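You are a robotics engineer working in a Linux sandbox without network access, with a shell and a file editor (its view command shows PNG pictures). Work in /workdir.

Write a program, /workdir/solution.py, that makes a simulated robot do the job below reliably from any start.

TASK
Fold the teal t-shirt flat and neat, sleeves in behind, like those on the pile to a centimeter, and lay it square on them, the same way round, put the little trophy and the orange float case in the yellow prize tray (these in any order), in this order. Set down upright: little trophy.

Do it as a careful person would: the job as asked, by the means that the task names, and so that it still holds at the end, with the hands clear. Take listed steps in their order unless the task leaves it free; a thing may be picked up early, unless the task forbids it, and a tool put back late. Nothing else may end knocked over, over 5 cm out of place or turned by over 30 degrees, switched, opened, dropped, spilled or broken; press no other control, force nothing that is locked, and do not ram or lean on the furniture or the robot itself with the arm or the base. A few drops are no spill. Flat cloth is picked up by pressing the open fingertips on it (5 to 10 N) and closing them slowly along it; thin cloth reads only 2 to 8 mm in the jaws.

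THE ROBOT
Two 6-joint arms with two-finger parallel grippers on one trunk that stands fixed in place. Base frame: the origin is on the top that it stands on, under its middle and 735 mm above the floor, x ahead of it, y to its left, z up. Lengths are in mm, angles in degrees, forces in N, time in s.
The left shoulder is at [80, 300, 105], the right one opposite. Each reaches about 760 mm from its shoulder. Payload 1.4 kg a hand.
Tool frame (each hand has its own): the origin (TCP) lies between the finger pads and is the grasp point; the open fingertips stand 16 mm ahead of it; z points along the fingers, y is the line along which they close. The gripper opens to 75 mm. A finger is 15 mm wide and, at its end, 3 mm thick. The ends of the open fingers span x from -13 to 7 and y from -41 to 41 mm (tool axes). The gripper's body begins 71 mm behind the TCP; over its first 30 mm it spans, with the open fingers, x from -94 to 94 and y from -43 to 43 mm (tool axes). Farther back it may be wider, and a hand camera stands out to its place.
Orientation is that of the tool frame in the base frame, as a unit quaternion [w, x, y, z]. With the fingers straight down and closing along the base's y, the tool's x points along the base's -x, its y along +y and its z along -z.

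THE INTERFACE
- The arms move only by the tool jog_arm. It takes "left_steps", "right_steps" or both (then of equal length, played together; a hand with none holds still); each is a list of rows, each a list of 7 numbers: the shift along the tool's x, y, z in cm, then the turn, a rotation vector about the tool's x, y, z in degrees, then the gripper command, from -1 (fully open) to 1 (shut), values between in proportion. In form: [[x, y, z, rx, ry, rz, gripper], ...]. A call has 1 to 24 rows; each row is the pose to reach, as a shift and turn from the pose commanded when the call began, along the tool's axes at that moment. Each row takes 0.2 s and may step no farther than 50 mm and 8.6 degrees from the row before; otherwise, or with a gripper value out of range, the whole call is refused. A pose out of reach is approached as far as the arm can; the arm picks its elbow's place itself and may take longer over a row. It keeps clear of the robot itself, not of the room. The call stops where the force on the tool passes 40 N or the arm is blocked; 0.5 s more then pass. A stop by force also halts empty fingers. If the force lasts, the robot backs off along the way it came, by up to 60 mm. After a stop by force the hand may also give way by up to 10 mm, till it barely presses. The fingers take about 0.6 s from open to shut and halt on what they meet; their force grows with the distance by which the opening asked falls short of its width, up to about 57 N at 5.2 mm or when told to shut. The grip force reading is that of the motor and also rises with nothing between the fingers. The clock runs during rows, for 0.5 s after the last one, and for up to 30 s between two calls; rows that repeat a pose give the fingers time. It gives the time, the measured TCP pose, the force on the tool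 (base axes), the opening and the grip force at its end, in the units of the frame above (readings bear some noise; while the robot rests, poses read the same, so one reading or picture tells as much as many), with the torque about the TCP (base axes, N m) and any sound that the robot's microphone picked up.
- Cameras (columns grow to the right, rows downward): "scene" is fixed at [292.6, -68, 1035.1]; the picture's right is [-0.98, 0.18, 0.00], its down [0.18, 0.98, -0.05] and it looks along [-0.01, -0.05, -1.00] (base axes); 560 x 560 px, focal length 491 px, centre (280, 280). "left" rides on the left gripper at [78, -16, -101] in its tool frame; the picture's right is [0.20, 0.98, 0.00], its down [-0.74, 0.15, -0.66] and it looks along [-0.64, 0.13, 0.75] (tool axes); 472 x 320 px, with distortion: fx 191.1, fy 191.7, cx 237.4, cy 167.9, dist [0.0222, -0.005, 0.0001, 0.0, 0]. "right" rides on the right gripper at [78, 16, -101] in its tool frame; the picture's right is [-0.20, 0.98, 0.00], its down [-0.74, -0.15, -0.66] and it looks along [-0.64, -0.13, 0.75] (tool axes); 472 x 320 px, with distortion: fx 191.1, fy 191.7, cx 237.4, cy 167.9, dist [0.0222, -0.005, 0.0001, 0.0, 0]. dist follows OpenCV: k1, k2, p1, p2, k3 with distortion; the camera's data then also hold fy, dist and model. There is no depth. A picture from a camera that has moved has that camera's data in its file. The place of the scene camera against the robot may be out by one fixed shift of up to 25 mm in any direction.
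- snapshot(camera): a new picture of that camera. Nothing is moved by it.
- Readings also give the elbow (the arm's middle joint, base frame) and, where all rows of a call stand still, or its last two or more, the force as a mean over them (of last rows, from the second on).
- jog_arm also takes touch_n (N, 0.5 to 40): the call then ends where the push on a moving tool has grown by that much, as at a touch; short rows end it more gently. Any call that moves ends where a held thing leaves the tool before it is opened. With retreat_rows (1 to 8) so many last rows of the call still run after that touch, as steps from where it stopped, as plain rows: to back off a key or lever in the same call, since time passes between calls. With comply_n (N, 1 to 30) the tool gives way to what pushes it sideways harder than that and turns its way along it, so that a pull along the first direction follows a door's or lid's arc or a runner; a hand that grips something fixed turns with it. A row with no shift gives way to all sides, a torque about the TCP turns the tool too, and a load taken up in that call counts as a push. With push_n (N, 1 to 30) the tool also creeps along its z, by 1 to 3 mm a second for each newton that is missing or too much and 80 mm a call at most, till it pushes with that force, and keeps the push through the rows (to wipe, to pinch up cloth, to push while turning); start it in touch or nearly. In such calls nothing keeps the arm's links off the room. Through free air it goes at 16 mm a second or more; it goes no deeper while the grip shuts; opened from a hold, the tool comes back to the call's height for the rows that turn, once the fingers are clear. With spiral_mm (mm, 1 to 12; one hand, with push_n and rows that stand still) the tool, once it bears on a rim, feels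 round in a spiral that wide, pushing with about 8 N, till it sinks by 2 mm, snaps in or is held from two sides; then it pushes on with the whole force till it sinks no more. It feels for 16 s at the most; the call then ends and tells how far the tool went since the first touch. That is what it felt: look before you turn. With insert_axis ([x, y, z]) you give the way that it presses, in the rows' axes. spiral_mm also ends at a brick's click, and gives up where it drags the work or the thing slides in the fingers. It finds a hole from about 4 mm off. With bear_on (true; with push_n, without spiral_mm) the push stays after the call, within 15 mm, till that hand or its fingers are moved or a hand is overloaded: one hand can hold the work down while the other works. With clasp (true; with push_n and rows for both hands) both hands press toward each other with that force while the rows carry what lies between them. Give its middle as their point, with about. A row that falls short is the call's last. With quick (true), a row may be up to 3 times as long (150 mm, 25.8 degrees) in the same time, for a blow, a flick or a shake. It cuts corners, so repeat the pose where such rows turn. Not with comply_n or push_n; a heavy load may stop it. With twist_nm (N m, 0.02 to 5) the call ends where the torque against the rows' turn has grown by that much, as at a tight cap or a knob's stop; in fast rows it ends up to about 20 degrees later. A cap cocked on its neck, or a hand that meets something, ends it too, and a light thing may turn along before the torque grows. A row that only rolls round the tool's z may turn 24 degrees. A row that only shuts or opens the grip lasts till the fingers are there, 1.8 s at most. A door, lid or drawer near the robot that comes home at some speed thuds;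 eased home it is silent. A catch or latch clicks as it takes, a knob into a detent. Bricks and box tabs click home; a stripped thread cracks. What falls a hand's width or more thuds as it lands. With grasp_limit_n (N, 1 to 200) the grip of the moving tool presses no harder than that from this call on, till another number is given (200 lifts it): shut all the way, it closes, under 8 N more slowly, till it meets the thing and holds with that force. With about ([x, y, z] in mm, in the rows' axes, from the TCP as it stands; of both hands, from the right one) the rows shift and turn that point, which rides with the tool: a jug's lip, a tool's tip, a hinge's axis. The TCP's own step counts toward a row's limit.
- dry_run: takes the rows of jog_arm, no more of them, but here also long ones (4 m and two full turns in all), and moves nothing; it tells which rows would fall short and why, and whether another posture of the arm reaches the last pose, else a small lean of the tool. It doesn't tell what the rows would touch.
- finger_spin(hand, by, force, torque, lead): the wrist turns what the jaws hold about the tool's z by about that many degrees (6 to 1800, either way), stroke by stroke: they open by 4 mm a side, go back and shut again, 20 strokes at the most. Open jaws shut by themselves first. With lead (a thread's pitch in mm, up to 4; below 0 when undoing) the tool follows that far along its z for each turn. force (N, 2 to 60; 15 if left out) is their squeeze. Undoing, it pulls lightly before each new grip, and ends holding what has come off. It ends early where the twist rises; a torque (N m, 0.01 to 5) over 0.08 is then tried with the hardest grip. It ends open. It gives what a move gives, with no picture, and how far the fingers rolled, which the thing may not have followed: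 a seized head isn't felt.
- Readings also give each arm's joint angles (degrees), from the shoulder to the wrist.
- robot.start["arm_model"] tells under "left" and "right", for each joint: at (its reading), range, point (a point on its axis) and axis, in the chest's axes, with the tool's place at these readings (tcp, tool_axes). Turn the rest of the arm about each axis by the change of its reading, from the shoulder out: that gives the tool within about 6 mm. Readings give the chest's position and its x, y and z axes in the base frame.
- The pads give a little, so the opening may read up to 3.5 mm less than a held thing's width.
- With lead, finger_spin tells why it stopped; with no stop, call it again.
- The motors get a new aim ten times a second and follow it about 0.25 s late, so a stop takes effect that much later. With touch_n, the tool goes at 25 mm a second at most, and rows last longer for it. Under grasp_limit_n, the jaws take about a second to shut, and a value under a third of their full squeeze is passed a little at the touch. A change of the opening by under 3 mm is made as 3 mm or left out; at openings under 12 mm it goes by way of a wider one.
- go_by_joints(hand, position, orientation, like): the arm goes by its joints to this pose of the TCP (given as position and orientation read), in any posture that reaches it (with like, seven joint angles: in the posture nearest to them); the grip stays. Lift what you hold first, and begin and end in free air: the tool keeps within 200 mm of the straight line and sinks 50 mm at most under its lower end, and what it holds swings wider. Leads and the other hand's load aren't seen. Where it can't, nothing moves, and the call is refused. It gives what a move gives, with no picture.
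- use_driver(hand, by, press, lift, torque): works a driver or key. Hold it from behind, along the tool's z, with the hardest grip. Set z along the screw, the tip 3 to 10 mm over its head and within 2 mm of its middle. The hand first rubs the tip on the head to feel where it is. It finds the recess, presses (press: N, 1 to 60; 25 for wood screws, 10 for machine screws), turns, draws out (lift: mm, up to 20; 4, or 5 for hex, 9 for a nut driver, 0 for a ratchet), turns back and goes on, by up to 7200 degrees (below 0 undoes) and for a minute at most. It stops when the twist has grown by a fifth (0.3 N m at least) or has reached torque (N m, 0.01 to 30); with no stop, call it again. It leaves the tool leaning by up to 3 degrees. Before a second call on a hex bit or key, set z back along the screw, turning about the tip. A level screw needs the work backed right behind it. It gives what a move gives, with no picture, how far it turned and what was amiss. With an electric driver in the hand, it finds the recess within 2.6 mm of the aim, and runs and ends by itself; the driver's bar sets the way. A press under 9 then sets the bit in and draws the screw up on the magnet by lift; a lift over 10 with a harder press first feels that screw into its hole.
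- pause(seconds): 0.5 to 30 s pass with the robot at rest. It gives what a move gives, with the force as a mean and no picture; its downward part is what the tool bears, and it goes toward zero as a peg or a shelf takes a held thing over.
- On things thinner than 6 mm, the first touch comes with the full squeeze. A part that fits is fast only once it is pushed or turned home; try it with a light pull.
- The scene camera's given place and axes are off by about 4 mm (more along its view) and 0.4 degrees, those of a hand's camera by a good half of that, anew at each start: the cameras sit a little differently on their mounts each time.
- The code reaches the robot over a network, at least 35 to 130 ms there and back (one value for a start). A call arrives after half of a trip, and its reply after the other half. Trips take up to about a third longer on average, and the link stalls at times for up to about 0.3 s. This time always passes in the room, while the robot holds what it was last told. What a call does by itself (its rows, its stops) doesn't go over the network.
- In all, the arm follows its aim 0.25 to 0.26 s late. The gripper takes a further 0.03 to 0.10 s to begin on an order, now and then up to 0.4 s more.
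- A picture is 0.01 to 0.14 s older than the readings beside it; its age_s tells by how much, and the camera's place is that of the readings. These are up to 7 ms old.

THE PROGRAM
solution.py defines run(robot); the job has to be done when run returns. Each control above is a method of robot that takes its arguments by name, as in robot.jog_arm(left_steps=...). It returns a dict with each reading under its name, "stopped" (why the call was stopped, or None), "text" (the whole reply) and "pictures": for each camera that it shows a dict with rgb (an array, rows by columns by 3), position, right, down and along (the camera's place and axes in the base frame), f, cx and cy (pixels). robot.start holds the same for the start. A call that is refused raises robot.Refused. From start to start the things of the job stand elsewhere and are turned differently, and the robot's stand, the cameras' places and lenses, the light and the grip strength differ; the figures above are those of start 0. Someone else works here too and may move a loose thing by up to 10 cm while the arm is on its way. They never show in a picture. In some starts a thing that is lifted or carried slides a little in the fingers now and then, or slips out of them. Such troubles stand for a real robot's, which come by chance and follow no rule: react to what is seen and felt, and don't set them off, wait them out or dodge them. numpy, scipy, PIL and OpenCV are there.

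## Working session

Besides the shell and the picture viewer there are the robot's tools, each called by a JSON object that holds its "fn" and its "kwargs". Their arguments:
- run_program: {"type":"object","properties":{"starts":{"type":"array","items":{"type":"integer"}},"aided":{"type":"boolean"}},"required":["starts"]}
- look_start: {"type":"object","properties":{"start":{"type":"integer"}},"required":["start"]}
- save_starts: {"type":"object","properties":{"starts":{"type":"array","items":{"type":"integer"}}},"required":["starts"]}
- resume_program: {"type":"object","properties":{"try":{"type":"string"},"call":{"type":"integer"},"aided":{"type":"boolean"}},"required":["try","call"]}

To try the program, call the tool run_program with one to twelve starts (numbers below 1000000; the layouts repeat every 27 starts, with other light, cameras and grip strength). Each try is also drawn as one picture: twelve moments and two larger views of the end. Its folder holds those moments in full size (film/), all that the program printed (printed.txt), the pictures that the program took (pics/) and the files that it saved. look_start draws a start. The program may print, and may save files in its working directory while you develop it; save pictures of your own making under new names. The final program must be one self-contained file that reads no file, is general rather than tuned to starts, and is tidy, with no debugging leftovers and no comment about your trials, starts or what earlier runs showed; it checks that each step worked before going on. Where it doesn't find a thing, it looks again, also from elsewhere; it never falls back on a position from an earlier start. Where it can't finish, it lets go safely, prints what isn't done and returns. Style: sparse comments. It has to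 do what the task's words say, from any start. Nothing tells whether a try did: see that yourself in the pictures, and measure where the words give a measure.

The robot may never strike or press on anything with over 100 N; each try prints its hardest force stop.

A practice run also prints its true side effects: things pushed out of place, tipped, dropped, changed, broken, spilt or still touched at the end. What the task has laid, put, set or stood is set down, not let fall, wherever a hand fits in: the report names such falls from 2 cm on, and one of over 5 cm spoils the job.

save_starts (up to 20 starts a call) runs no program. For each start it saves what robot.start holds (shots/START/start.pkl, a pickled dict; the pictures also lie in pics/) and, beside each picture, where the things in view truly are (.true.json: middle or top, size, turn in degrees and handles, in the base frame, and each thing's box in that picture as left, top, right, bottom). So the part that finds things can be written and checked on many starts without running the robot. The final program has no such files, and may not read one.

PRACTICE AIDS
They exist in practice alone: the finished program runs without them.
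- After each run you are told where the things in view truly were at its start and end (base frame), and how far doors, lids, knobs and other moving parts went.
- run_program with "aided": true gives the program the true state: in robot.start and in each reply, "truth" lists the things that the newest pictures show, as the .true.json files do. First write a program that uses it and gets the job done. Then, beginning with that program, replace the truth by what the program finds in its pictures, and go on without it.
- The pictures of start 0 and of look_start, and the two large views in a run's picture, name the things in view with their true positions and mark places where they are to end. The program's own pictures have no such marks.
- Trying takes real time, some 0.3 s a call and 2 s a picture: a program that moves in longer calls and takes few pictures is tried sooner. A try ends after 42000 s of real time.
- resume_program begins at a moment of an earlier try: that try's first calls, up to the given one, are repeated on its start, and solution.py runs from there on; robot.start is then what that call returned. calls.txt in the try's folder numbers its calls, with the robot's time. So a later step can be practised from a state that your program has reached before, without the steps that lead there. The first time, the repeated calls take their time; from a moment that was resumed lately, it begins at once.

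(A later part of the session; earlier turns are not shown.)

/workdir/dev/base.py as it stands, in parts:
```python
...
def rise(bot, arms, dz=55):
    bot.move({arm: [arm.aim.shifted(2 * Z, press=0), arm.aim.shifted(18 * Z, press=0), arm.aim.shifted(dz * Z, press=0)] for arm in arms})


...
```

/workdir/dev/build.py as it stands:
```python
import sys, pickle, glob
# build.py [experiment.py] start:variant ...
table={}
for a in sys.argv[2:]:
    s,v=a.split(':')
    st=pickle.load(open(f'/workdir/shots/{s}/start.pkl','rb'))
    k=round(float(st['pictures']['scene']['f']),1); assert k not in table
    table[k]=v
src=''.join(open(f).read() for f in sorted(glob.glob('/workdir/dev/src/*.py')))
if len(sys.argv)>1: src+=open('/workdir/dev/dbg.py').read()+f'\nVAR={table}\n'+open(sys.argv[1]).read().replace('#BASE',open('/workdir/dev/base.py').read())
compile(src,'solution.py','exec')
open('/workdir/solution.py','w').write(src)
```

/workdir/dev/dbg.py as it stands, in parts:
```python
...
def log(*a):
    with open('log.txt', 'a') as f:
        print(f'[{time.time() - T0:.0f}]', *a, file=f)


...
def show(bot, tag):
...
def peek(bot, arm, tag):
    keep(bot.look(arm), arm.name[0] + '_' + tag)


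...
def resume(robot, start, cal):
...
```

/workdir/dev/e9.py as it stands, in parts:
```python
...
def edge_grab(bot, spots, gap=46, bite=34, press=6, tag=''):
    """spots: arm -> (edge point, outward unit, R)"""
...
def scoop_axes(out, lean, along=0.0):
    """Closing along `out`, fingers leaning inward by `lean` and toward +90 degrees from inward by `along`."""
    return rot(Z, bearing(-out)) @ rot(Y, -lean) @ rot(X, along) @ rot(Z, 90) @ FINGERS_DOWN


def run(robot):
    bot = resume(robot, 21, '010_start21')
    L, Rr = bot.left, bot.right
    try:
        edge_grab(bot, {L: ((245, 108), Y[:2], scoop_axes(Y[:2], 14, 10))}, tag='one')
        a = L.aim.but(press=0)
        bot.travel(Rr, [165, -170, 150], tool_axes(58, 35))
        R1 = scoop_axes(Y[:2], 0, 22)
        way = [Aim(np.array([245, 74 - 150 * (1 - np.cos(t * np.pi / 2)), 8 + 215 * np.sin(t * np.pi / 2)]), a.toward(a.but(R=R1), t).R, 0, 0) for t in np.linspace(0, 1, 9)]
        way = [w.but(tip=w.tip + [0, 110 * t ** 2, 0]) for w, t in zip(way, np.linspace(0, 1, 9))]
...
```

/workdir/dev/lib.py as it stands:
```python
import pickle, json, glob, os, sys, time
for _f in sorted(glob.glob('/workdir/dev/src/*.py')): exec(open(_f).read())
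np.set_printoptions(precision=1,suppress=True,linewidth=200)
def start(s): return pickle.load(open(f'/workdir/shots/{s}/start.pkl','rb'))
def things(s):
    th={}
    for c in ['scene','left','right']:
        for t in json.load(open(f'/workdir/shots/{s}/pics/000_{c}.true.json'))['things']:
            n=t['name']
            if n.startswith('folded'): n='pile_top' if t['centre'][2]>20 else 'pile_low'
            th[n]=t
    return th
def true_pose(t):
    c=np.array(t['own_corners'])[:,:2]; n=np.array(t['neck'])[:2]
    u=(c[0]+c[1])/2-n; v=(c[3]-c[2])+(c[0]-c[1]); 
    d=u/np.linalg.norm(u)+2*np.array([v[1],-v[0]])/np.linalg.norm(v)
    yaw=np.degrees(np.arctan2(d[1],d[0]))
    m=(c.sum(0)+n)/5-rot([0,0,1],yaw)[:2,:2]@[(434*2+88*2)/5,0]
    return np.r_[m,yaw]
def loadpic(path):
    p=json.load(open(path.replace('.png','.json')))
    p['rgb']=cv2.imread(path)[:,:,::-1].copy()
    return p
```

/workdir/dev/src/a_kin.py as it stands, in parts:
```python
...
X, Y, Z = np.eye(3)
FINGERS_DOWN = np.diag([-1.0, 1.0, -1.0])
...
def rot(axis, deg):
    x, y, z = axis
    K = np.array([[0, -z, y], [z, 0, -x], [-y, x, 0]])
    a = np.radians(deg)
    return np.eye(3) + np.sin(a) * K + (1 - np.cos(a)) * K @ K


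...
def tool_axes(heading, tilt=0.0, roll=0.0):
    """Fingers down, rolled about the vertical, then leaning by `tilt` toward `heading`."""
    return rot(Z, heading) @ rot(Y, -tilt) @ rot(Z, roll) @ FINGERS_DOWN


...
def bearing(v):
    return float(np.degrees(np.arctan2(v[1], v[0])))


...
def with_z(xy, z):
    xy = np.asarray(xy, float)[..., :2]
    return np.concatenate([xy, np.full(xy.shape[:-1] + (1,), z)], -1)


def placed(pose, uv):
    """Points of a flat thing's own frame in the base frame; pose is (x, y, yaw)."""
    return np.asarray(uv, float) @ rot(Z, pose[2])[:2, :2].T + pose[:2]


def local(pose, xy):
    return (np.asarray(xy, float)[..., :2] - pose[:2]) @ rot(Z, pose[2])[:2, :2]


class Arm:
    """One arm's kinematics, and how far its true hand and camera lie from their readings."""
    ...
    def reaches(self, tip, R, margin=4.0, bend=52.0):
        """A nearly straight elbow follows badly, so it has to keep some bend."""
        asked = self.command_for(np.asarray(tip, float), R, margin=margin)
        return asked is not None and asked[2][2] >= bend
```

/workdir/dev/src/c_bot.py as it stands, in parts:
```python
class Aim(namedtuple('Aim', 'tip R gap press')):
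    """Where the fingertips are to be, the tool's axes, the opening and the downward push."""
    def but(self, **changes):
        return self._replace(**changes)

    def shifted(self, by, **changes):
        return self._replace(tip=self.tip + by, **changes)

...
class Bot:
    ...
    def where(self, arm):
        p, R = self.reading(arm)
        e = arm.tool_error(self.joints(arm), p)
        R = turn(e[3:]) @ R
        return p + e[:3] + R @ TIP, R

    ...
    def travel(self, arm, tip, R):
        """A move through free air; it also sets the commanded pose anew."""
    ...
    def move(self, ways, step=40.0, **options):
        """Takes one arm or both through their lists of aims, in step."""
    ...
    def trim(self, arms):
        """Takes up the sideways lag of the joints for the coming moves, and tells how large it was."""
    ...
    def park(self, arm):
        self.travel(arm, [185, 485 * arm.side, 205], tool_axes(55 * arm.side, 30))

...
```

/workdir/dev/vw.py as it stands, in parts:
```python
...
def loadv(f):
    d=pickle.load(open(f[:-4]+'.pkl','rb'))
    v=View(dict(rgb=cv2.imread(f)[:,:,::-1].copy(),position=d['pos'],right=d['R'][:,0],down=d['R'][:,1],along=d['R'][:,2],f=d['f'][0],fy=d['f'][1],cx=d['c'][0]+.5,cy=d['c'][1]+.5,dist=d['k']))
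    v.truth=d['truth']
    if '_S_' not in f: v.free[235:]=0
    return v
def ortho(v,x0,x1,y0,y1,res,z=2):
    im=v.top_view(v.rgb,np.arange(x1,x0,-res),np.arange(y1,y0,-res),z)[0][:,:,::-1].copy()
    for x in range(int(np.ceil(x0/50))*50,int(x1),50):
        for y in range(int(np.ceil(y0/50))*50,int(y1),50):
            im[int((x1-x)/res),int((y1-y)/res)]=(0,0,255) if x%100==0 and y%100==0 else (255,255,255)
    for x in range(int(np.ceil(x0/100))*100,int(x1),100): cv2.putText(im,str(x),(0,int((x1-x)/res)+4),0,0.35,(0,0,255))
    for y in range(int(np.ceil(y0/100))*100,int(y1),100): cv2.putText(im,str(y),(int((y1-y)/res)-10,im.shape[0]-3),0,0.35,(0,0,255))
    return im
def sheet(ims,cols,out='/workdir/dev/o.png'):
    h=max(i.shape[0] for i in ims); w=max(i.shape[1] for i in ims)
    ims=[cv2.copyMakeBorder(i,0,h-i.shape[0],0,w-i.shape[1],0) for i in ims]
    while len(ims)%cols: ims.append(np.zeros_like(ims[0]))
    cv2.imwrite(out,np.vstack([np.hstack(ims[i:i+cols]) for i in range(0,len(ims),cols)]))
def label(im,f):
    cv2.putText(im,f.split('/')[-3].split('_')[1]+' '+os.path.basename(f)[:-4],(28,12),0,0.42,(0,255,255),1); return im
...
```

{"fn": "resume_program", "kwargs": {"try": "013_start21", "call": 128, "aided": true}}

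```text
start 21: the program ran to its end; ended at 169 s after 26 calls; force stops 0; side effects: none; picture: runs/014_start21/film.png
truly, at the start (base frame, mm): teal t-shirt middle [356.0, 40.0, 2.0], its own corners (two of the hem, then the upper outer ends) [[587.0, 207.0, 2.0], [587.0, -126.0, 2.0], [241.0, -212.0, 3.0], [241.0, 292.0, 3.0]], the middle of its top edge [153.0, 40.0, 2.0], 100% lying open; little trophy middle [449.0, -319.0, 26.0], turned 80.0 degrees; derby tray top [274.0, -295.0, 4.0], turned 70.0 degrees; orange float case middle [452.0, -225.0, 11.0], turned 92.0 degrees; folded teal t-shirt middle [431.0, 411.0, 31.0], turned 106.0 degrees; folded teal t-shirt middle [433.0, 402.0, 10.0], turned 103.0 degrees; yellow prize tray middle [274.0, -295.0, 14.0], turned 70.0 degrees; spoon case middle [392.0, 607.0, 8.0], turned 82.0 degrees; jig case middle [482.0, 610.0, 8.0], turned 96.0 degrees; flat box left side middle [399.0, 691.0, 2.0], turned to 0.0 degrees (shut 90.0, open 0.0); flat box left front ear middle [495.0, 691.0, 2.0], turned to -0.0 degrees (shut 90.0, open 0.0)
truly, at the end (base frame, mm): teal t-shirt middle [433.0, 397.0, 63.0], its own corners (two of the hem, then the upper outer ends) [[363.0, 342.0, 56.0], [365.0, 384.0, 52.0], [344.0, 380.0, 48.0], [436.0, 450.0, 86.0]], the middle of its top edge [325.0, 396.0, 44.0], 24% lying open; little trophy middle [449.0, -319.0, 26.0], turned 80.0 degrees; derby tray top [274.0, -295.0, 4.0], turned 70.0 degrees; orange float case middle [452.0, -225.0, 11.0], turned 92.0 degrees; yellow prize tray middle [274.0, -295.0, 14.0], turned 70.0 degrees; sinker tin middle [302.0, 605.0, 8.0], turned 90.0 degrees; flat box left lid wing middle [213.0, 701.0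, 2.0], turned to 0.0 degrees (shut 90.0, open 0.0); folded teal t-shirt middle [431.0, 411.0, 31.0], turned 106.0 degrees; spoon case middle [392.0, 607.0, 8.0], turned 82.0 degrees; flat box left back ear middle [305.0, 691.0, 2.0], turned to 0.0 degrees (shut 90.0, open 0.0); folded teal t-shirt middle [433.0, 402.0, 10.0], turned 103.0 degrees; flat box left side middle [399.0, 691.0, 2.0], turned to 0.0 degrees (shut 90.0, open 0.0); jig case middle [482.0, 610.0, 8.0], turned 96.0 degrees; box leaflet middle [3.0, 805.0, 133.0], turned 90.0 degrees; flat box lid middle [215.0, 805.0, 2.0], turned to -0.0 degrees (shut 90.0, open 0.0); flat box back wall middle [304.0, 805.0, 2.0], turned to -0.0 degrees (shut 90.0, open 0.0)
truly, parts that move: flat box left side turns from 90 (shut) to 0 (open) degrees: 0 at the start, 0 to 0 on the way, 0 at the end; flat box left front ear turns from 90 (shut) to 0 (open) degrees: -0 at the start, -0 to -0 on the way, -0 at the end; flat box left lid wing turns from 90 (shut) to 0 (open) degrees: 0 at the start, 0 to 0 on the way, 0 at the end; flat box left back ear turns from 90 (shut) to 0 (open) degrees: 0 at the start, 0 to 0 on the way, 0 at the end; flat box lid turns from 90 (shut) to 0 (open) degrees: -0 at the start, -0 to -0 on the way, -0 at the end; flat box lid flap turns from 90 (shut) to 0 (open) degrees: 0 at the start, 0 to 0 on the way, 0 at the end; flat box back wall turns from 90 (shut) to 0 (open) degrees: -0 at the start, -0 to -0 on the way, -0 at the end; flat box front wall turns from 90 (shut) to 0 (open) degrees: -0 at the start, -0 to -0 on the way, -0 at the end
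```

```bash
cd /workdir; python3 - <<'E'
exec(open('dev/vw.py').read())
fs=sorted(glob.glob('runs/014_start21/v/*.png'))
ims=[]
for f in fs:
    im=ortho(loadv(f),200,600,150,600,1.25,50) if '_S_' in f else cv2.imread(f)[:,20:452].copy()
    if 'S_hang' not in f: ims.append(label(im,f))
sheet(ims,3)
E
grep -hv " t=\|pic \|cal " runs/014_start21/log.txt | cut -c1-230
```

```text
[278] gaps [5.8]
[372] hang {'centre': [263.0, 30.0, 128.0], 'top_z': 262.0, 'own_corners': [[176.0, 24.0, 172.0], [204.0, -20.0, 2.0], [245.0, 3.0, 98.0], [272.0, 27.0, 95.0]], 'lies_open': 0.11, 'neck': [164.0, 46.0, 108.0]}
[615] end {'centre': [433.0, 397.0, 63.0], 'top_z': 103.0, 'own_corners': [[363.0, 342.0, 56.0], [365.0, 384.0, 52.0], [344.0, 380.0, 48.0], [436.0, 450.0, 86.0]], 'lies_open': 0.24, 'neck': [325.0, 396.0, 44.0]}Traceback (most recent call last):
  File "<stdin>", line 5, in <module>
  File "<string>", line 13, in ortho
IndexError: index 320 is out of bounds for axis 0 with size 320
```

View /workdir/dev/o.png

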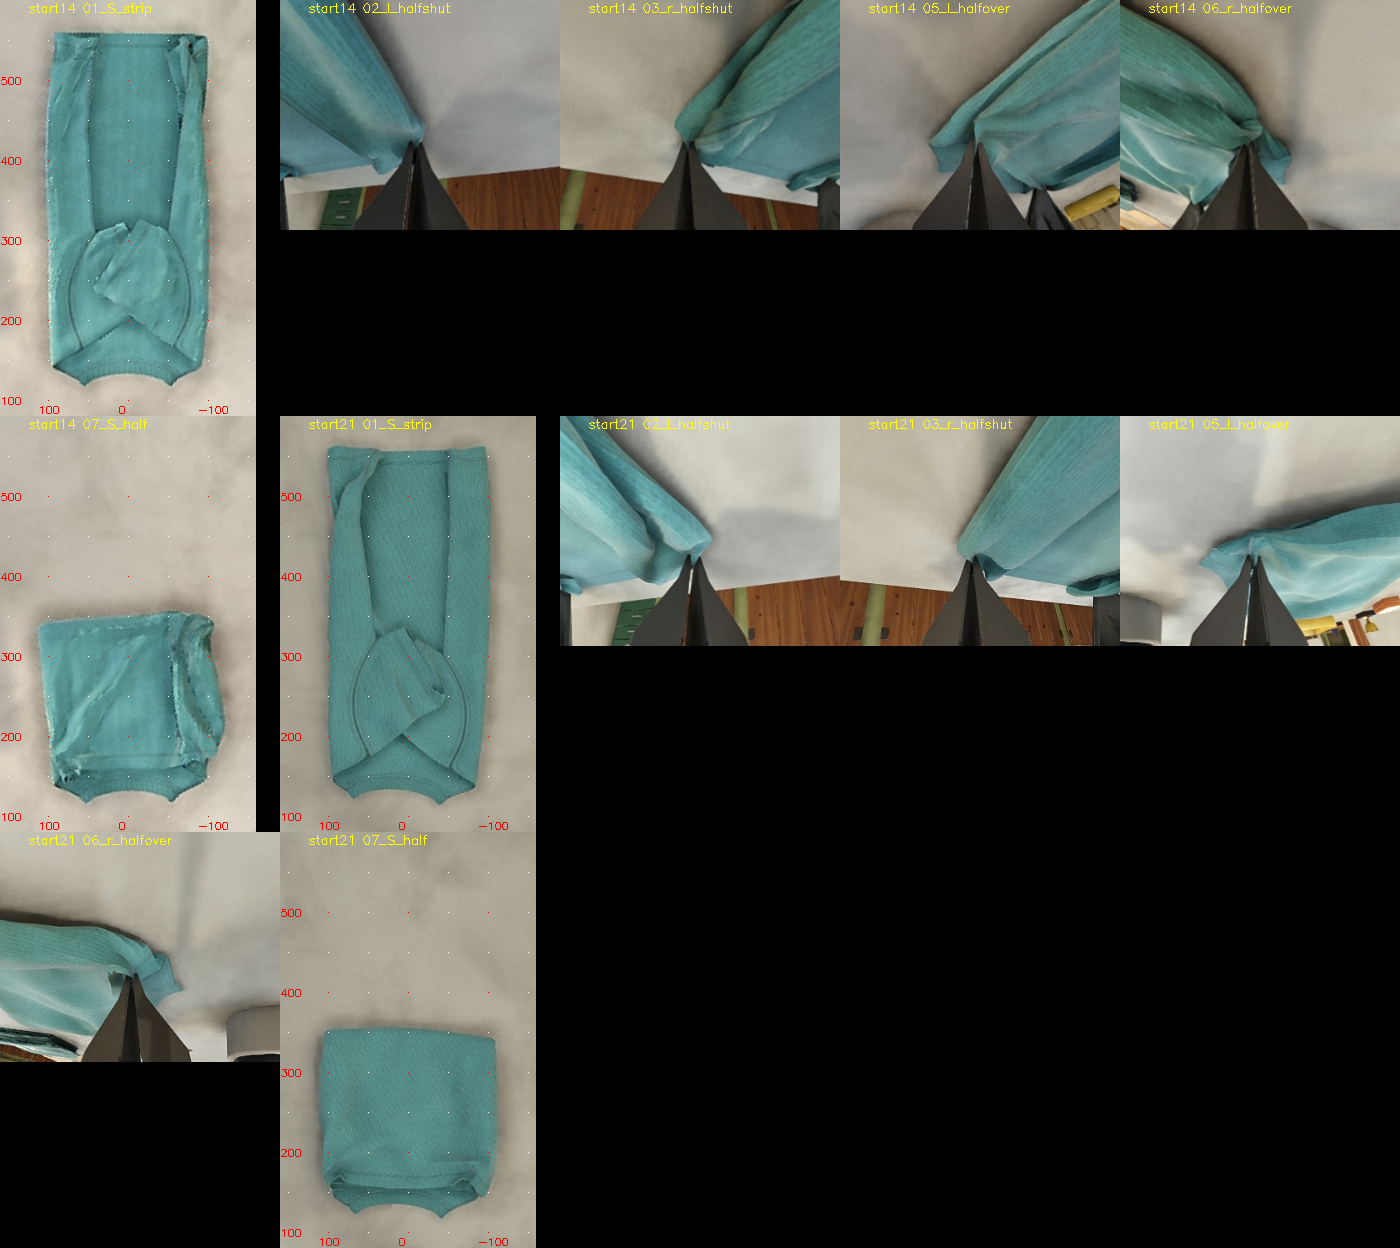

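```bash
cd /workdir; sed -i 's|im\[int((x1-x)/res),int((y1-y)/res)\]=|im[min(int((x1-x)/res),im.shape[0]-1),min(int((y1-y)/res),im.shape[1]-1)]=|' dev/vw.py; cat > dev/sh.py <<'E'
# sh.py x0,x1,y0,y1,res,z COLS files : like vw.py, with whole hand pictures
import sys; _a=sys.argv; sys.argv=_a[:1]
exec(open('/workdir/dev/vw.py').read())
a=[float(x) for x in _a[1].split(',')]
sheet([label(ortho(loadv(f),*a) if '_S_' in f else cv2.imread(f)[:260,40:432].copy(),f) for f in _a[3:] if f.endswith('png')],int(_a[2]))
E
rm dev/o.png; python3 dev/sh.py 270,590,200,600,1.25,50 3 $(ls runs/014_start21/v/*.png | grep -v S_hang)
```

```text
(no output)
```

View /workdir/dev/o.png

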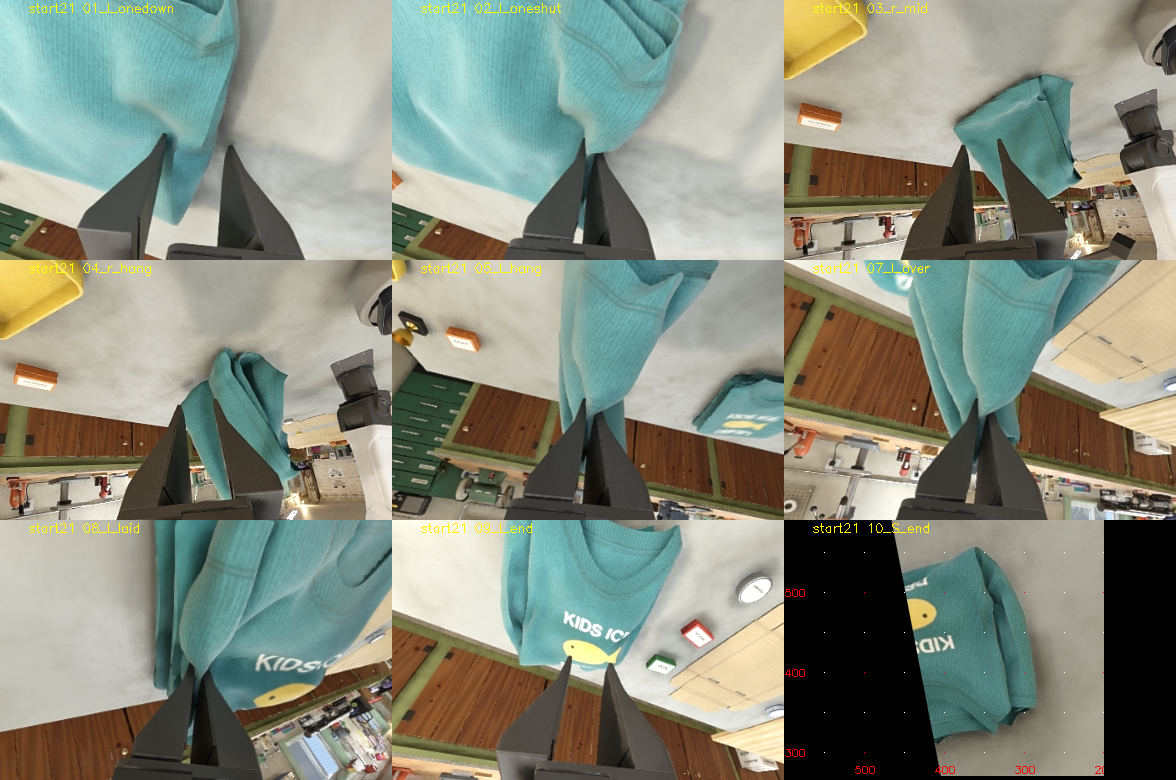

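```bash
cd /workdir; ls runs/014_start21/film; python3 -c "
from PIL import Image
im=Image.open('runs/014_start21/film.png'); print(im.size)"
```

```text
00_99s.png
01_106s.png
02_112s.png
03_125s.png
04_132s.png
05_136s.png
06_144s.png
07_152s.png
08_152s.png
09_169s.png
10_169s.png
11_169s.png
(1280, 1000)
```

View /workdir/runs/014_start21/film.png

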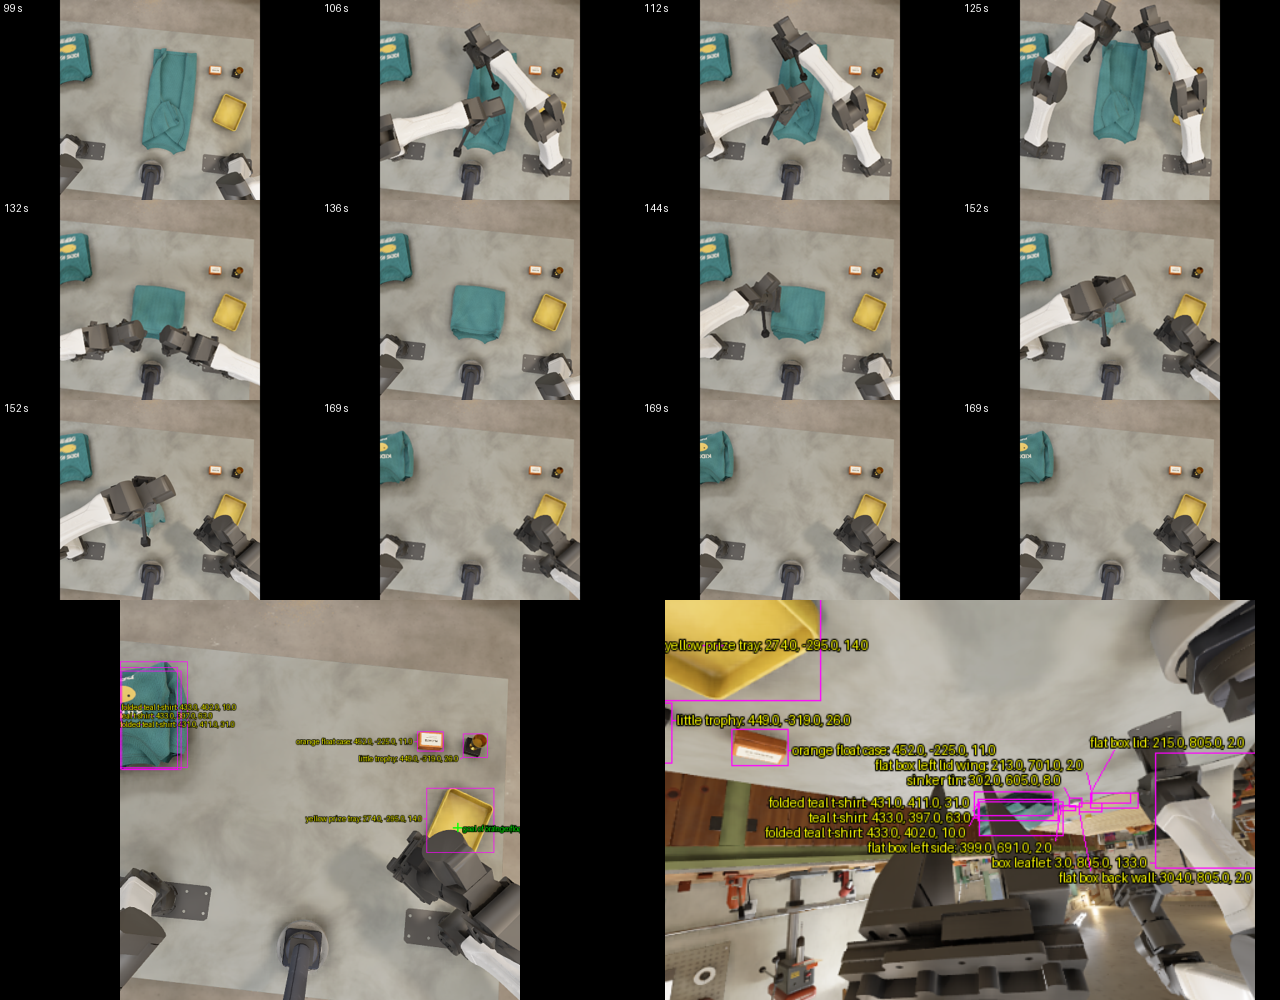

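```bash
cd /workdir; python3 - <<'E'
exec(open('dev/vw.py').read())
r='runs/014_start21/v/'
a=cv2.resize(cv2.imread(r+'09_l_end.png')[0:170,130:360],None,fx=2.6,fy=2.6,interpolation=cv2.INTER_CUBIC)
b=cv2.resize(cv2.imread(r+'04_r_hang.png')[70:240,170:400],None,fx=2.6,fy=2.6,interpolation=cv2.INTER_CUBIC)[::-1,::-1]
c=cv2.resize(cv2.imread(r+'03_r_mid.png')[50:220,170:400],None,fx=2.6,fy=2.6,interpolation=cv2.INTER_CUBIC)[::-1,::-1]
v=loadv(r+'09_l_end.png'); d=ortho(v,270,600,230,600,0.75,70)
sheet([a,d,np.ascontiguousarray(c),np.ascontiguousarray(b)],2)
E
grep " t=" runs/014_start21/log.txt | cut -c1-150 | tail -16
```

```text
[225]  t=138.0 l aim=[185. 485. 205.] d=[-0.2  1.5 -1.2] dr=[ 0.4  0.3 -0.2] F=[ 0.3  0.2 -1. ] gap=24.5 gf=0.1 
[226]  t=138.8 r aim=[ 185. -485.  205.] d=[-0.1 -1.3 -1.7] dr=[-0.   0.3  0.2] F=[ 0.3  0.  -1.7] gap=24.1 gf=0.1 
[229]  t=140.6 l aim=[245.  97.  85.] d=[-0.3 -0.1  0.2] dr=[ 0.1 -0.1  0.1] F=[0.  0.6 1.3] gap=24.5 gf=0.0 
[230]  t=141.9 l aim=[245.  97.  52.] d=[0.3 0.2 1.2] dr=[ 0.1 -0.3  0.1] F=[-0.2  0.   1.1] gap=45.4 gf=0.1 
[231]  t=142.6 l aim=[245.  97.  42.] d=[-0.9  1.   1.6] dr=[ 0.1 -0.2  0.1] F=[1.2 0.  1.6] gap=45.4 gf=0.1 
[240]  t=143.8 l aim=[245.  97.   5.] d=[-1.4  1.5  1.5] dr=[0.5 0.1 0.2] F=[ 0.8 -0.2  9.2] gap=45.4 gf=0.0 
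[276]  t=146.1 l aim=[245.   74.    6.5] d=[-0.2  4.2  0.1] dr=[0.5 0.2 0. ] F=[-0.8  3.6  6.9] gap=5.8 gf=51.9 
[309]  t=148.1 r aim=[ 165. -170.  150.] d=[-0.3  0.1  0.1] dr=[-0.1  0.3 -0.3] F=[2.8 0.  2.6] gap=24.1 gf=0.2 
[344]  t=150.1 l aim=[245.   57.6 160. ] d=[-0.7 -0.3 -1.5] dr=[-0.1  0.3 -0.3] F=[ 4.1 -1.5  2.9] gap=5.8 gf=51.8 
[366]  t=151.6 l aim=[245.  34. 223.] d=[ 0.1 -1.9 -2. ] dr=[-4.5 -2.7 -0.2] F=[ 4.4 -6.3  6.4] gap=5.8 gf=51.9 
[444]  t=156.4 l aim=[396.6 494.8 248. ] d=[-0.7 -3.6 -1.6] dr=[-0.5  0.3 -0.3] F=[6.  1.5 4.4] gap=5.4 gf=51.3 
[524]  t=160.1 l aim=[442.1 336.1  58. ] d=[ 2.3 -1.   1.8] dr=[-0.9 -0.4 -0.2] F=[-1.7  1.8  1.8] gap=5.4 gf=52.3 
[605]  t=166.5 l aim=[434.1 314.3 150.6] d=[-0.2 -0.6 -0.7] dr=[-0.3 -0.3 -0.3] F=[-3.4  1.7 -3.9] gap=26.6 gf=0.0 
[611]  t=167.6 l aim=[370. 390. 200.] d=[ 1.   1.9 -1. ] dr=[ 0.1 -0.1  0.3] F=[9.8 2.7 6.5] gap=26.6 gf=0.1 
[614]  t=168.9 l aim=[185. 485. 205.] d=[-0.4  1.1  0.6] dr=[-0.1  0.2  0.3] F=[2.9 0.6 3.3] gap=26.6 gf=0.1 
```

View /workdir/dev/o.png

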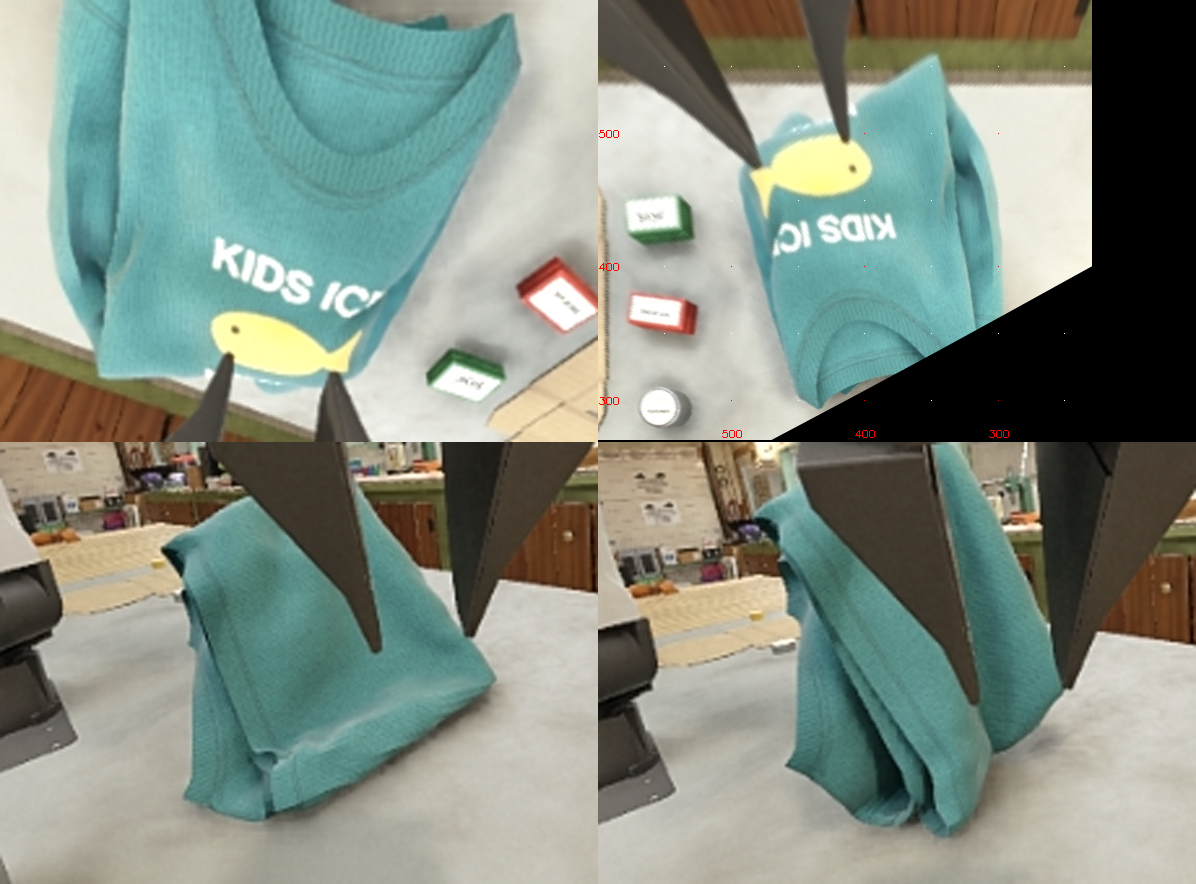

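```bash
cd /workdir
python3 - <<'E'
exec(open('dev/lib.py').read())
A=Arm(start(21),'left')
for s in range(27):
    th=things(s); p=th.get('pile_top'); 
    if not p: print(s,'no pile'); continue
    pose=np.array([*p['centre'][:2],p['yaw']-90]); n=placed(pose,[-114,0])-A.base; f=placed(pose,[114,0])-A.base
    sh=true_pose(th['teal t-shirt'])
    print(s,pose,'near r %.0f b %.0f far r %.0f b %.0f'%(np.linalg.norm(n),bearing(n),np.linalg.norm(f),bearing(f)),'shirt',sh[:2].round())
print(A.range)
for z in (60,150,220,260,290):
    row=[]
    for r in (110,140,170,200,240,280,320,380,440,500,560,600):
        ok=[t for t in range(-60,91,5) if A.reaches(np.array([60+r,300,z]),tool_axes(0,t,90),bend=45)]
        row.append(f'{r}:{ok[0]}..{ok[-1]}' if ok else f'{r}:-')
    print(z,' '.join(row))
E
```

```text
0 [414. 431.   7.] near r 268 b 26 far r 489 b 17 shirt [152.  27.]
1 [444. 287.  -6.] near r 271 b -0 far r 498 b -3 shirt [ 221. -118.]
2 [340. 391.  16.] near r 181 b 19 far r 409 b 17 shirt [177. -11.]
3 [328. 306.   6.] near r 155 b -2 far r 382 b 3 shirt [ 153. -110.]
4 [464. 398.   4.] near r 304 b 17 far r 529 b 12 shirt [183. -20.]
5 [336. 343.  -7.] near r 173 b 19 far r 390 b 4 shirt [103. -60.]
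6 [430. 260.  -2.] near r 259 b -8 far r 486 b -5 shirt [ 153. -110.]
7 [482. 328. -22.] near r 324 b 13 far r 528 b -2 shirt [203. -60.]
8 [432. 340.  -6.] near r 264 b 11 far r 486 b 3 shirt [160. -67.]
9 [442. 454.   7.] near r 303 b 28 far r 523 b 19 shirt [170.  32.]
10 [346. 392.   7.] near r 190 b 24 far r 413 b 15 shirt [144. -21.]
11 [409. 376. -13.] near r 259 b 23 far r 463 b 6 shirt [135. -21.]
12 [352. 287.   6.] near r 180 b -8 far r 405 b -0 shirt [ 141. -121.]
13 [383. 281.  -6.] near r 210 b -2 far r 438 b -4 shirt [ 150. -116.]
14 [345. 338.   4.] near r 174 b 10 far r 401 b 7 shirt [179. -62.]
15 [396. 266.  16.] near r 236 b -16 far r 446 b -0 shirt [ 111. -121.]
16 [287. 323.  -1.] near r 116 b 13 far r 342 b 4 shirt [153. -60.]
17 [398. 437.  10.] near r 255 b 27 far r 477 b 19 shirt [90. 34.]
18 [322. 330.  11.] near r 150 b 3 far r 378 b 8 shirt [103. -60.]
19 [418. 436.  -2.] near r 282 b 30 far r 490 b 16 shirt [203.  40.]
20 [514. 445.  -2.] near r 371 b 24 far r 585 b 14 shirt [166.  28.]
21 [431. 411.  16.] near r 273 b 17 far r 501 b 17 shirt [153.  40.]
22 [429. 322.   6.] near r 256 b 2 far r 484 b 4 shirt [153. -60.]
23 [378. 389.  17.] near r 216 b 15 far r 444 b 16 shirt [103. -10.]
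24 [367. 381.  -1.] near r 210 b 23 far r 428 b 11 shirt [142. -10.]
25 [286. 328.   9.] near r 114 b 5 far r 342 b 8 shirt [103. -60.]
26 [430. 357.  17.] near r 262 b 5 far r 488 b 11 shirt [132. -17.]
[[-148.  173.]
 [ -88.  118.]
 [   2.  175.]
 [ -88.   88.]
 [   2.  178.]
 [-118.  118.]]
60 110:-25..35 140:-25..90 170:-25..90 200:-20..55 240:-20..55 280:-15..55 320:-15..60 380:-5..75 440:0..80 500:10..85 560:20..90 600:30..90
150 110:- 140:15..40 170:10..65 200:5..70 240:5..75 280:5..75 320:5..80 380:5..90 440:10..90 500:20..90 560:30..90 600:40..90
220 110:- 140:- 170:30..60 200:25..80 240:20..90 280:20..90 320:20..90 380:20..90 440:20..90 500:30..90 560:40..90 600:50..90
260 110:- 140:- 170:40..55 200:35..85 240:30..90 280:25..90 320:25..90 380:25..90 440:30..90 500:35..90 560:45..90 600:55..90
290 110:- 140:75..75 170:- 200:40..90 240:35..90 280:30..90 320:30..90 380:30..90 440:35..90 500:40..90 560:50..90 600:60..90
```

```bash
cd /workdir; python3 - <<'E'
s=open('dev/e9.py').read()
pre=s[len('#BASE\n'):s.index('def run(robot)')]
open('dev/base.py','a').write('\n'+pre+'''
def shove(bot, arm, pose, goal, gap=70, press=4.0, z=6):
    """Presses on the middle of the packet and slides and turns it."""
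    a, b = with_z(pose[:2], z), with_z(goal[:2], z)
    h0, h1 = bearing(a[:2] - arm.base), bearing(b[:2] - arm.base)
    roll = goal[2] - pose[2] - (h1 - h0)
    R = rot(Z, h0 - roll / 2) @ FINGERS_DOWN
    bot.travel(arm, a + 80 * Z, R)
    bot.move({arm: [Aim(a + 42 * Z, R, gap, 0)]})
    bot.trim([arm])
    bot.move({arm: [Aim(a + 10 * Z, R, gap, 0), Aim(a, R, gap, 3)]}, step=15)
    z = bot.where(arm)[0][2]
    log('shove floor', z, 'roll', roll)
    n = int(max(abs(goal[2] - pose[2]) / 7.5, np.linalg.norm(b - a) / 22)) + 1
    bot.move({arm: [Aim(with_z(a + (b - a) * t, z), rot(Z, (goal[2] - pose[2]) * t) @ R, gap, press) for t in np.linspace(0, 1, n + 1)]})
    peek(bot, arm, 'shoved')
    rise(bot, [arm], 70)
''')
E
cat > dev/e10.py <<'E'
#BASE
def run(robot):
    bot = resume(robot, 21, '010_start21')
    L, Rr = bot.left, bot.right
    try:
        pile = np.array([431, 411, 16.0])
        beside = np.r_[placed(pile, [0, -235]), 16]
        shove(bot, L, np.array([243, 0, 0.0]), np.array([330, 60, 120.0]))
        bot.park(L)
        show(bot, 'turned')
        shove(bot, L, np.array([330, 60, 120.0]), beside)
        bot.park(L)
        show(bot, 'beside')
        out = rot(Z, 16)[:2, 1]
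        edge_grab(bot, {L: (placed(beside, [0, 106]), out, scoop_axes(out, 20, 0))}, gap=38, bite=26, tag='one')
        P = lambda v, z: with_z(placed(pile, [0, v]), z)
        v0 = local(pile, L.aim.tip)[1]
        R1 = scoop_axes(out, 35, 12)
        bot.travel(Rr, [290, -60, 110], tool_axes(46, 35))
        bot.move({L: [Aim(P(v0, 40), L.aim.R, 0, 0), Aim(P(v0 + 10, 100), R1, 0, 0), Aim(P(-60, 105), R1, 0, 0)]}, step=25)
        peek(bot, Rr, 'a')
        peek(bot, L, 'a')
        bot.move({L: [Aim(P(10, 100), R1, 0, 0)]}, step=25)
        peek(bot, Rr, 'b')
        peek(bot, L, 'b')
        bot.move({L: [Aim(P(65, 85), R1, 0, 0), Aim(P(82, 56), R1, 0, 0)]}, step=25)
        peek(bot, L, 'laid')
        d = with_z(out, 0)
        bot.move({L: [L.aim.but(gap=24), L.aim.shifted(Z, gap=24), L.aim.shifted(30 * d + 8 * Z, gap=24), L.aim.shifted(40 * d + 70 * Z, gap=24)]}, step=20)
        peek(bot, Rr, 'end')
        bot.park(Rr)
        bot.travel(L, [440, 410, 230], tool_axes(16, 22))
        peek(bot, L, 'end')
        bot.park(L)
        show(bot, 'end')
    except Trouble as e:
        log(e)
E
python3 dev/build.py dev/e10.py && python3 dev/fake.py 21
```

```text
[0] shove floor -0.051639374852852526 roll 103.01339028639703
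[0] shove floor -0.42996922799558845 roll -130.85663381298588
[1] gaps [3]
21 calls 29 t 46
```

{"fn": "resume_program", "kwargs": {"try": "013_start21", "call": 128, "aided": true}}

```text
start 21: the program ran to its end; ended at 190 s after 44 calls; force stops 0; side effects: none; picture: runs/015_start21/film.png
truly, at the start (base frame, mm): teal t-shirt middle [356.0, 40.0, 2.0], its own corners (two of the hem, then the upper outer ends) [[587.0, 207.0, 2.0], [587.0, -126.0, 2.0], [241.0, -212.0, 3.0], [241.0, 292.0, 3.0]], the middle of its top edge [153.0, 40.0, 2.0], 100% lying open; little trophy middle [449.0, -319.0, 26.0], turned 80.0 degrees; derby tray top [274.0, -295.0, 4.0], turned 70.0 degrees; orange float case middle [452.0, -225.0, 11.0], turned 92.0 degrees; folded teal t-shirt middle [431.0, 411.0, 31.0], turned 106.0 degrees; folded teal t-shirt middle [433.0, 402.0, 10.0], turned 103.0 degrees; yellow prize tray middle [274.0, -295.0, 14.0], turned 70.0 degrees; spoon case middle [392.0, 607.0, 8.0], turned 82.0 degrees; jig case middle [482.0, 610.0, 8.0], turned 96.0 degrees; flat box left side middle [399.0, 691.0, 2.0], turned to 0.0 degrees (shut 90.0, open 0.0); flat box left front ear middle [495.0, 691.0, 2.0], turned to -0.0 degrees (shut 90.0, open 0.0)
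truly, at the end (base frame, mm): teal t-shirt middle [448.0, 408.0, 50.0], its own corners (two of the hem, then the upper outer ends) [[342.0, 438.0, 47.0], [389.0, 284.0, 8.0], [416.0, 432.0, 53.0], [455.0, 363.0, 54.0]], the middle of its top edge [337.0, 375.0, 43.0], 32% lying open; little trophy middle [449.0, -319.0, 26.0], turned 80.0 degrees; derby tray top [274.0, -295.0, 4.0], turned 70.0 degrees; orange float case middle [452.0, -225.0, 11.0], turned 92.0 degrees; yellow prize tray middle [274.0, -295.0, 14.0], turned 70.0 degrees; folded teal t-shirt middle [430.0, 415.0, 31.0], turned 107.0 degrees; spoon case middle [392.0, 607.0, 8.0], turned 82.0 degrees; folded teal t-shirt middle [433.0, 402.0, 10.0], turned 103.0 degrees; flat box left side middle [399.0, 691.0, 2.0], turned to 0.0 degrees (shut 90.0, open 0.0); jig case middle [482.0, 610.0, 8.0], turned 96.0 degrees; flat box left front ear middle [495.0, 691.0, 2.0], turned to -0.0 degrees (shut 90.0, open 0.0); flat box middle [399.0, 805.0, 2.0], turned 90.0 degrees
truly, parts that move: flat box left side turns from 90 (shut) to 0 (open) degrees: 0 at the start, 0 to 0 on the way, 0 at the end; flat box left front ear turns from 90 (shut) to 0 (open) degrees: -0 at the start, -0 to -0 on the way, -0 at the end; flat box left lid wing turns from 90 (shut) to 0 (open) degrees: 0 at the start, 0 to 0 on the way, 0 at the end; flat box left back ear turns from 90 (shut) to 0 (open) degrees: 0 at the start, 0 to 0 on the way, 0 at the end; flat box lid turns from 90 (shut) to 0 (open) degrees: -0 at the start, -0 to -0 on the way, -0 at the end; flat box lid flap turns from 90 (shut) to 0 (open) degrees: 0 at the start, 0 to 0 on the way, 0 at the end; flat box front wall turns from 90 (shut) to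 0 (open) degrees: -0 at the start, -0 to -0 on the way, -0 at the end; flat box back wall turns from 90 (shut) to 0 (open) degrees: -0 at the start, -0 to -0 on the way, -0 at the end
```

```bash
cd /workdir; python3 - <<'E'
exec(open('dev/vw.py').read())
r='runs/015_start21/v/'
ims=[]
for f in sorted(glob.glob(r+'*.png')):
    if 'S_turned' in f: im=ortho(loadv(f),160,500,-130,260,1.0,15)
    elif 'S_beside' in f: im=ortho(loadv(f),320,660,20,410,1.0,15)
    elif 'S_end' in f: im=ortho(loadv(f),280,620,200,590,1.0,50)
    elif '_r_' in f: im=cv2.resize(cv2.imread(f)[80:250,140:335],None,fx=2,fy=2,interpolation=cv2.INTER_CUBIC)[::-1,::-1].copy()
    elif 'shoved' in f or 'down' in f: continue
    else: im=cv2.imread(f)[:260,40:430].copy()
    ims.append(label(im,f))
sheet(ims,4)
E
grep -hv " t=\|pic \|cal " runs/015_start21/log.txt | cut -c1-230
```

```text
[19] shove floor 7.943010085587705 roll 103.01339028639703
[170] turned {'centre': [316.0, 63.0, 11.0], 'top_z': 38.0, 'own_corners': [[295.0, -41.0, 6.0], [422.0, -6.0, 16.0], [290.0, 31.0, 12.0], [362.0, 67.0, 14.0]], 'lies_open': 0.32, 'neck': [341.0, -54.0, 2.0]}
[180] shove floor 6.659410644652024 roll -130.85663381298588
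[309] beside {'centre': [493.0, 193.0, 11.0], 'top_z': 36.0, 'own_corners': [[394.0, 230.0, 7.0], [409.0, 99.0, 16.0], [466.0, 225.0, 12.0], [489.0, 146.0, 13.0]], 'lies_open': 0.32, 'neck': [373.0, 187.0, 2.0]}
[353] gaps [6.5]
[516] end {'centre': [448.0, 408.0, 50.0], 'top_z': 79.0, 'own_corners': [[342.0, 438.0, 47.0], [389.0, 284.0, 8.0], [416.0, 432.0, 53.0], [455.0, 363.0, 54.0]], 'lies_open': 0.32, 'neck': [337.0, 375.0, 43.0]}
```

View /workdir/dev/o.png

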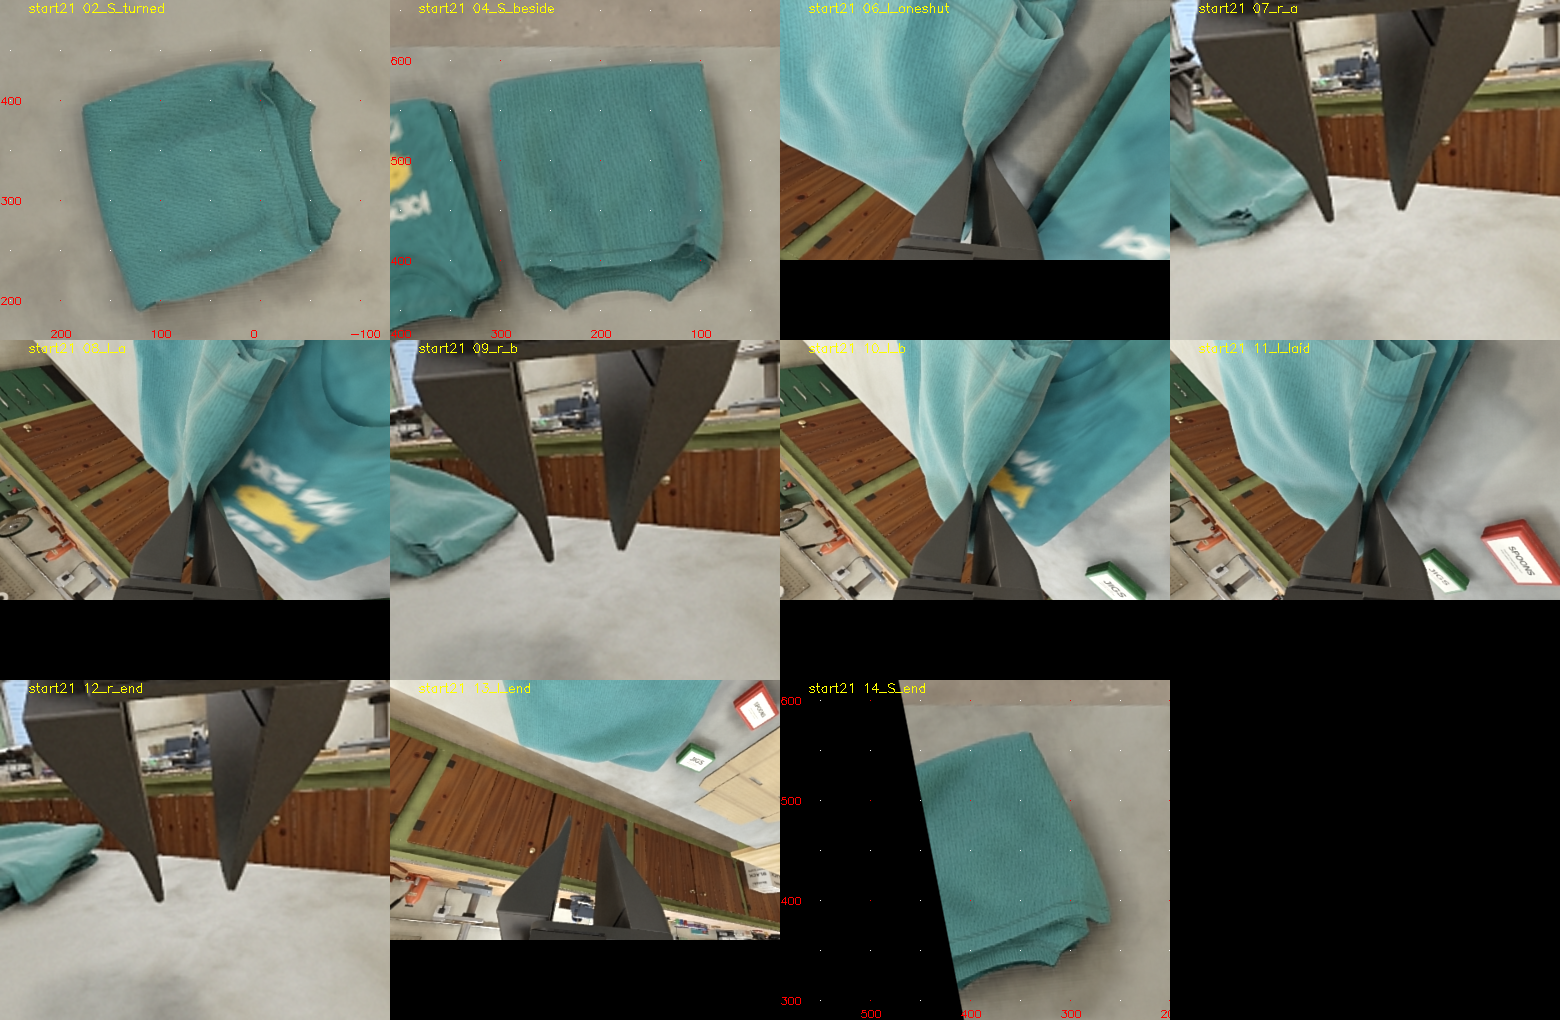

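```bash
cd /workdir
cat > dev/e11.py <<'E'
#BASE
def run(robot):
    bot = resume(robot, 21, '010_start21')
    L, Rr = bot.left, bot.right
    try:
        spots = {}
        for arm, xy in ((L, (355, 70)), (Rr, (346, -70))):
            spots[arm] = (xy, X[:2], tool_axes(0, 0, -90 * arm.side))
        edge_grab(bot, spots, gap=36, bite=24, tag='two')
        y0 = {a: a.aim.tip[1] + 3 * a.side for a in spots}
        pose = lambda a, x, z, tilt, inward: Aim(np.array([x, y0[a], z]), rot(X, -a.side * inward) @ tool_axes(0, tilt, -90 * a.side), 0, 0)
        up = [(335, 30, 0, 0), (340, 90, 8, 5), (360, 160, 18, 8), (390, 220, 26, 10), (420, 252, 32, 10)]
        bot.move({a: [pose(a, *p) for p in up] for a in spots}, step=30)
        for a in spots:
            peek(bot, a, 'hang')
        show(bot, 'hang')
        down = [(400, 240, 32, 10), (350, 205, 32, 8), (290, 155, 34, 5), (240, 100, 36, 0), (205, 50, 38, 0), (188, 20, 38, 0)]
        bot.move({a: [pose(a, *p) for p in down] for a in spots}, step=30)
        for a in spots:
            peek(bot, a, 'laid')
        bot.move({a: [a.aim.but(gap=24), a.aim.shifted(Z, gap=24), a.aim.shifted(-28 * X + 10 * Z, gap=24), a.aim.shifted(-28 * X + 70 * Z + 20 * a.side * Y, gap=24)] for a in spots}, step=20)
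        for a in spots:
            bot.park(a)
        show(bot, 'flipped')
        shove(bot, L, np.array([295, 0, 180.0]), np.array([330, 60, -14.0]))
        bot.park(L)
        show(bot, 'turned')
    except Trouble as e:
        log(e)
E
python3 dev/build.py dev/e11.py && python3 dev/fake.py 21
```

```text
[0] gaps [3, 3]
[1] shove floor -1.3652641889653658 roll -204.29754352103166
21 calls 21 t 51
```

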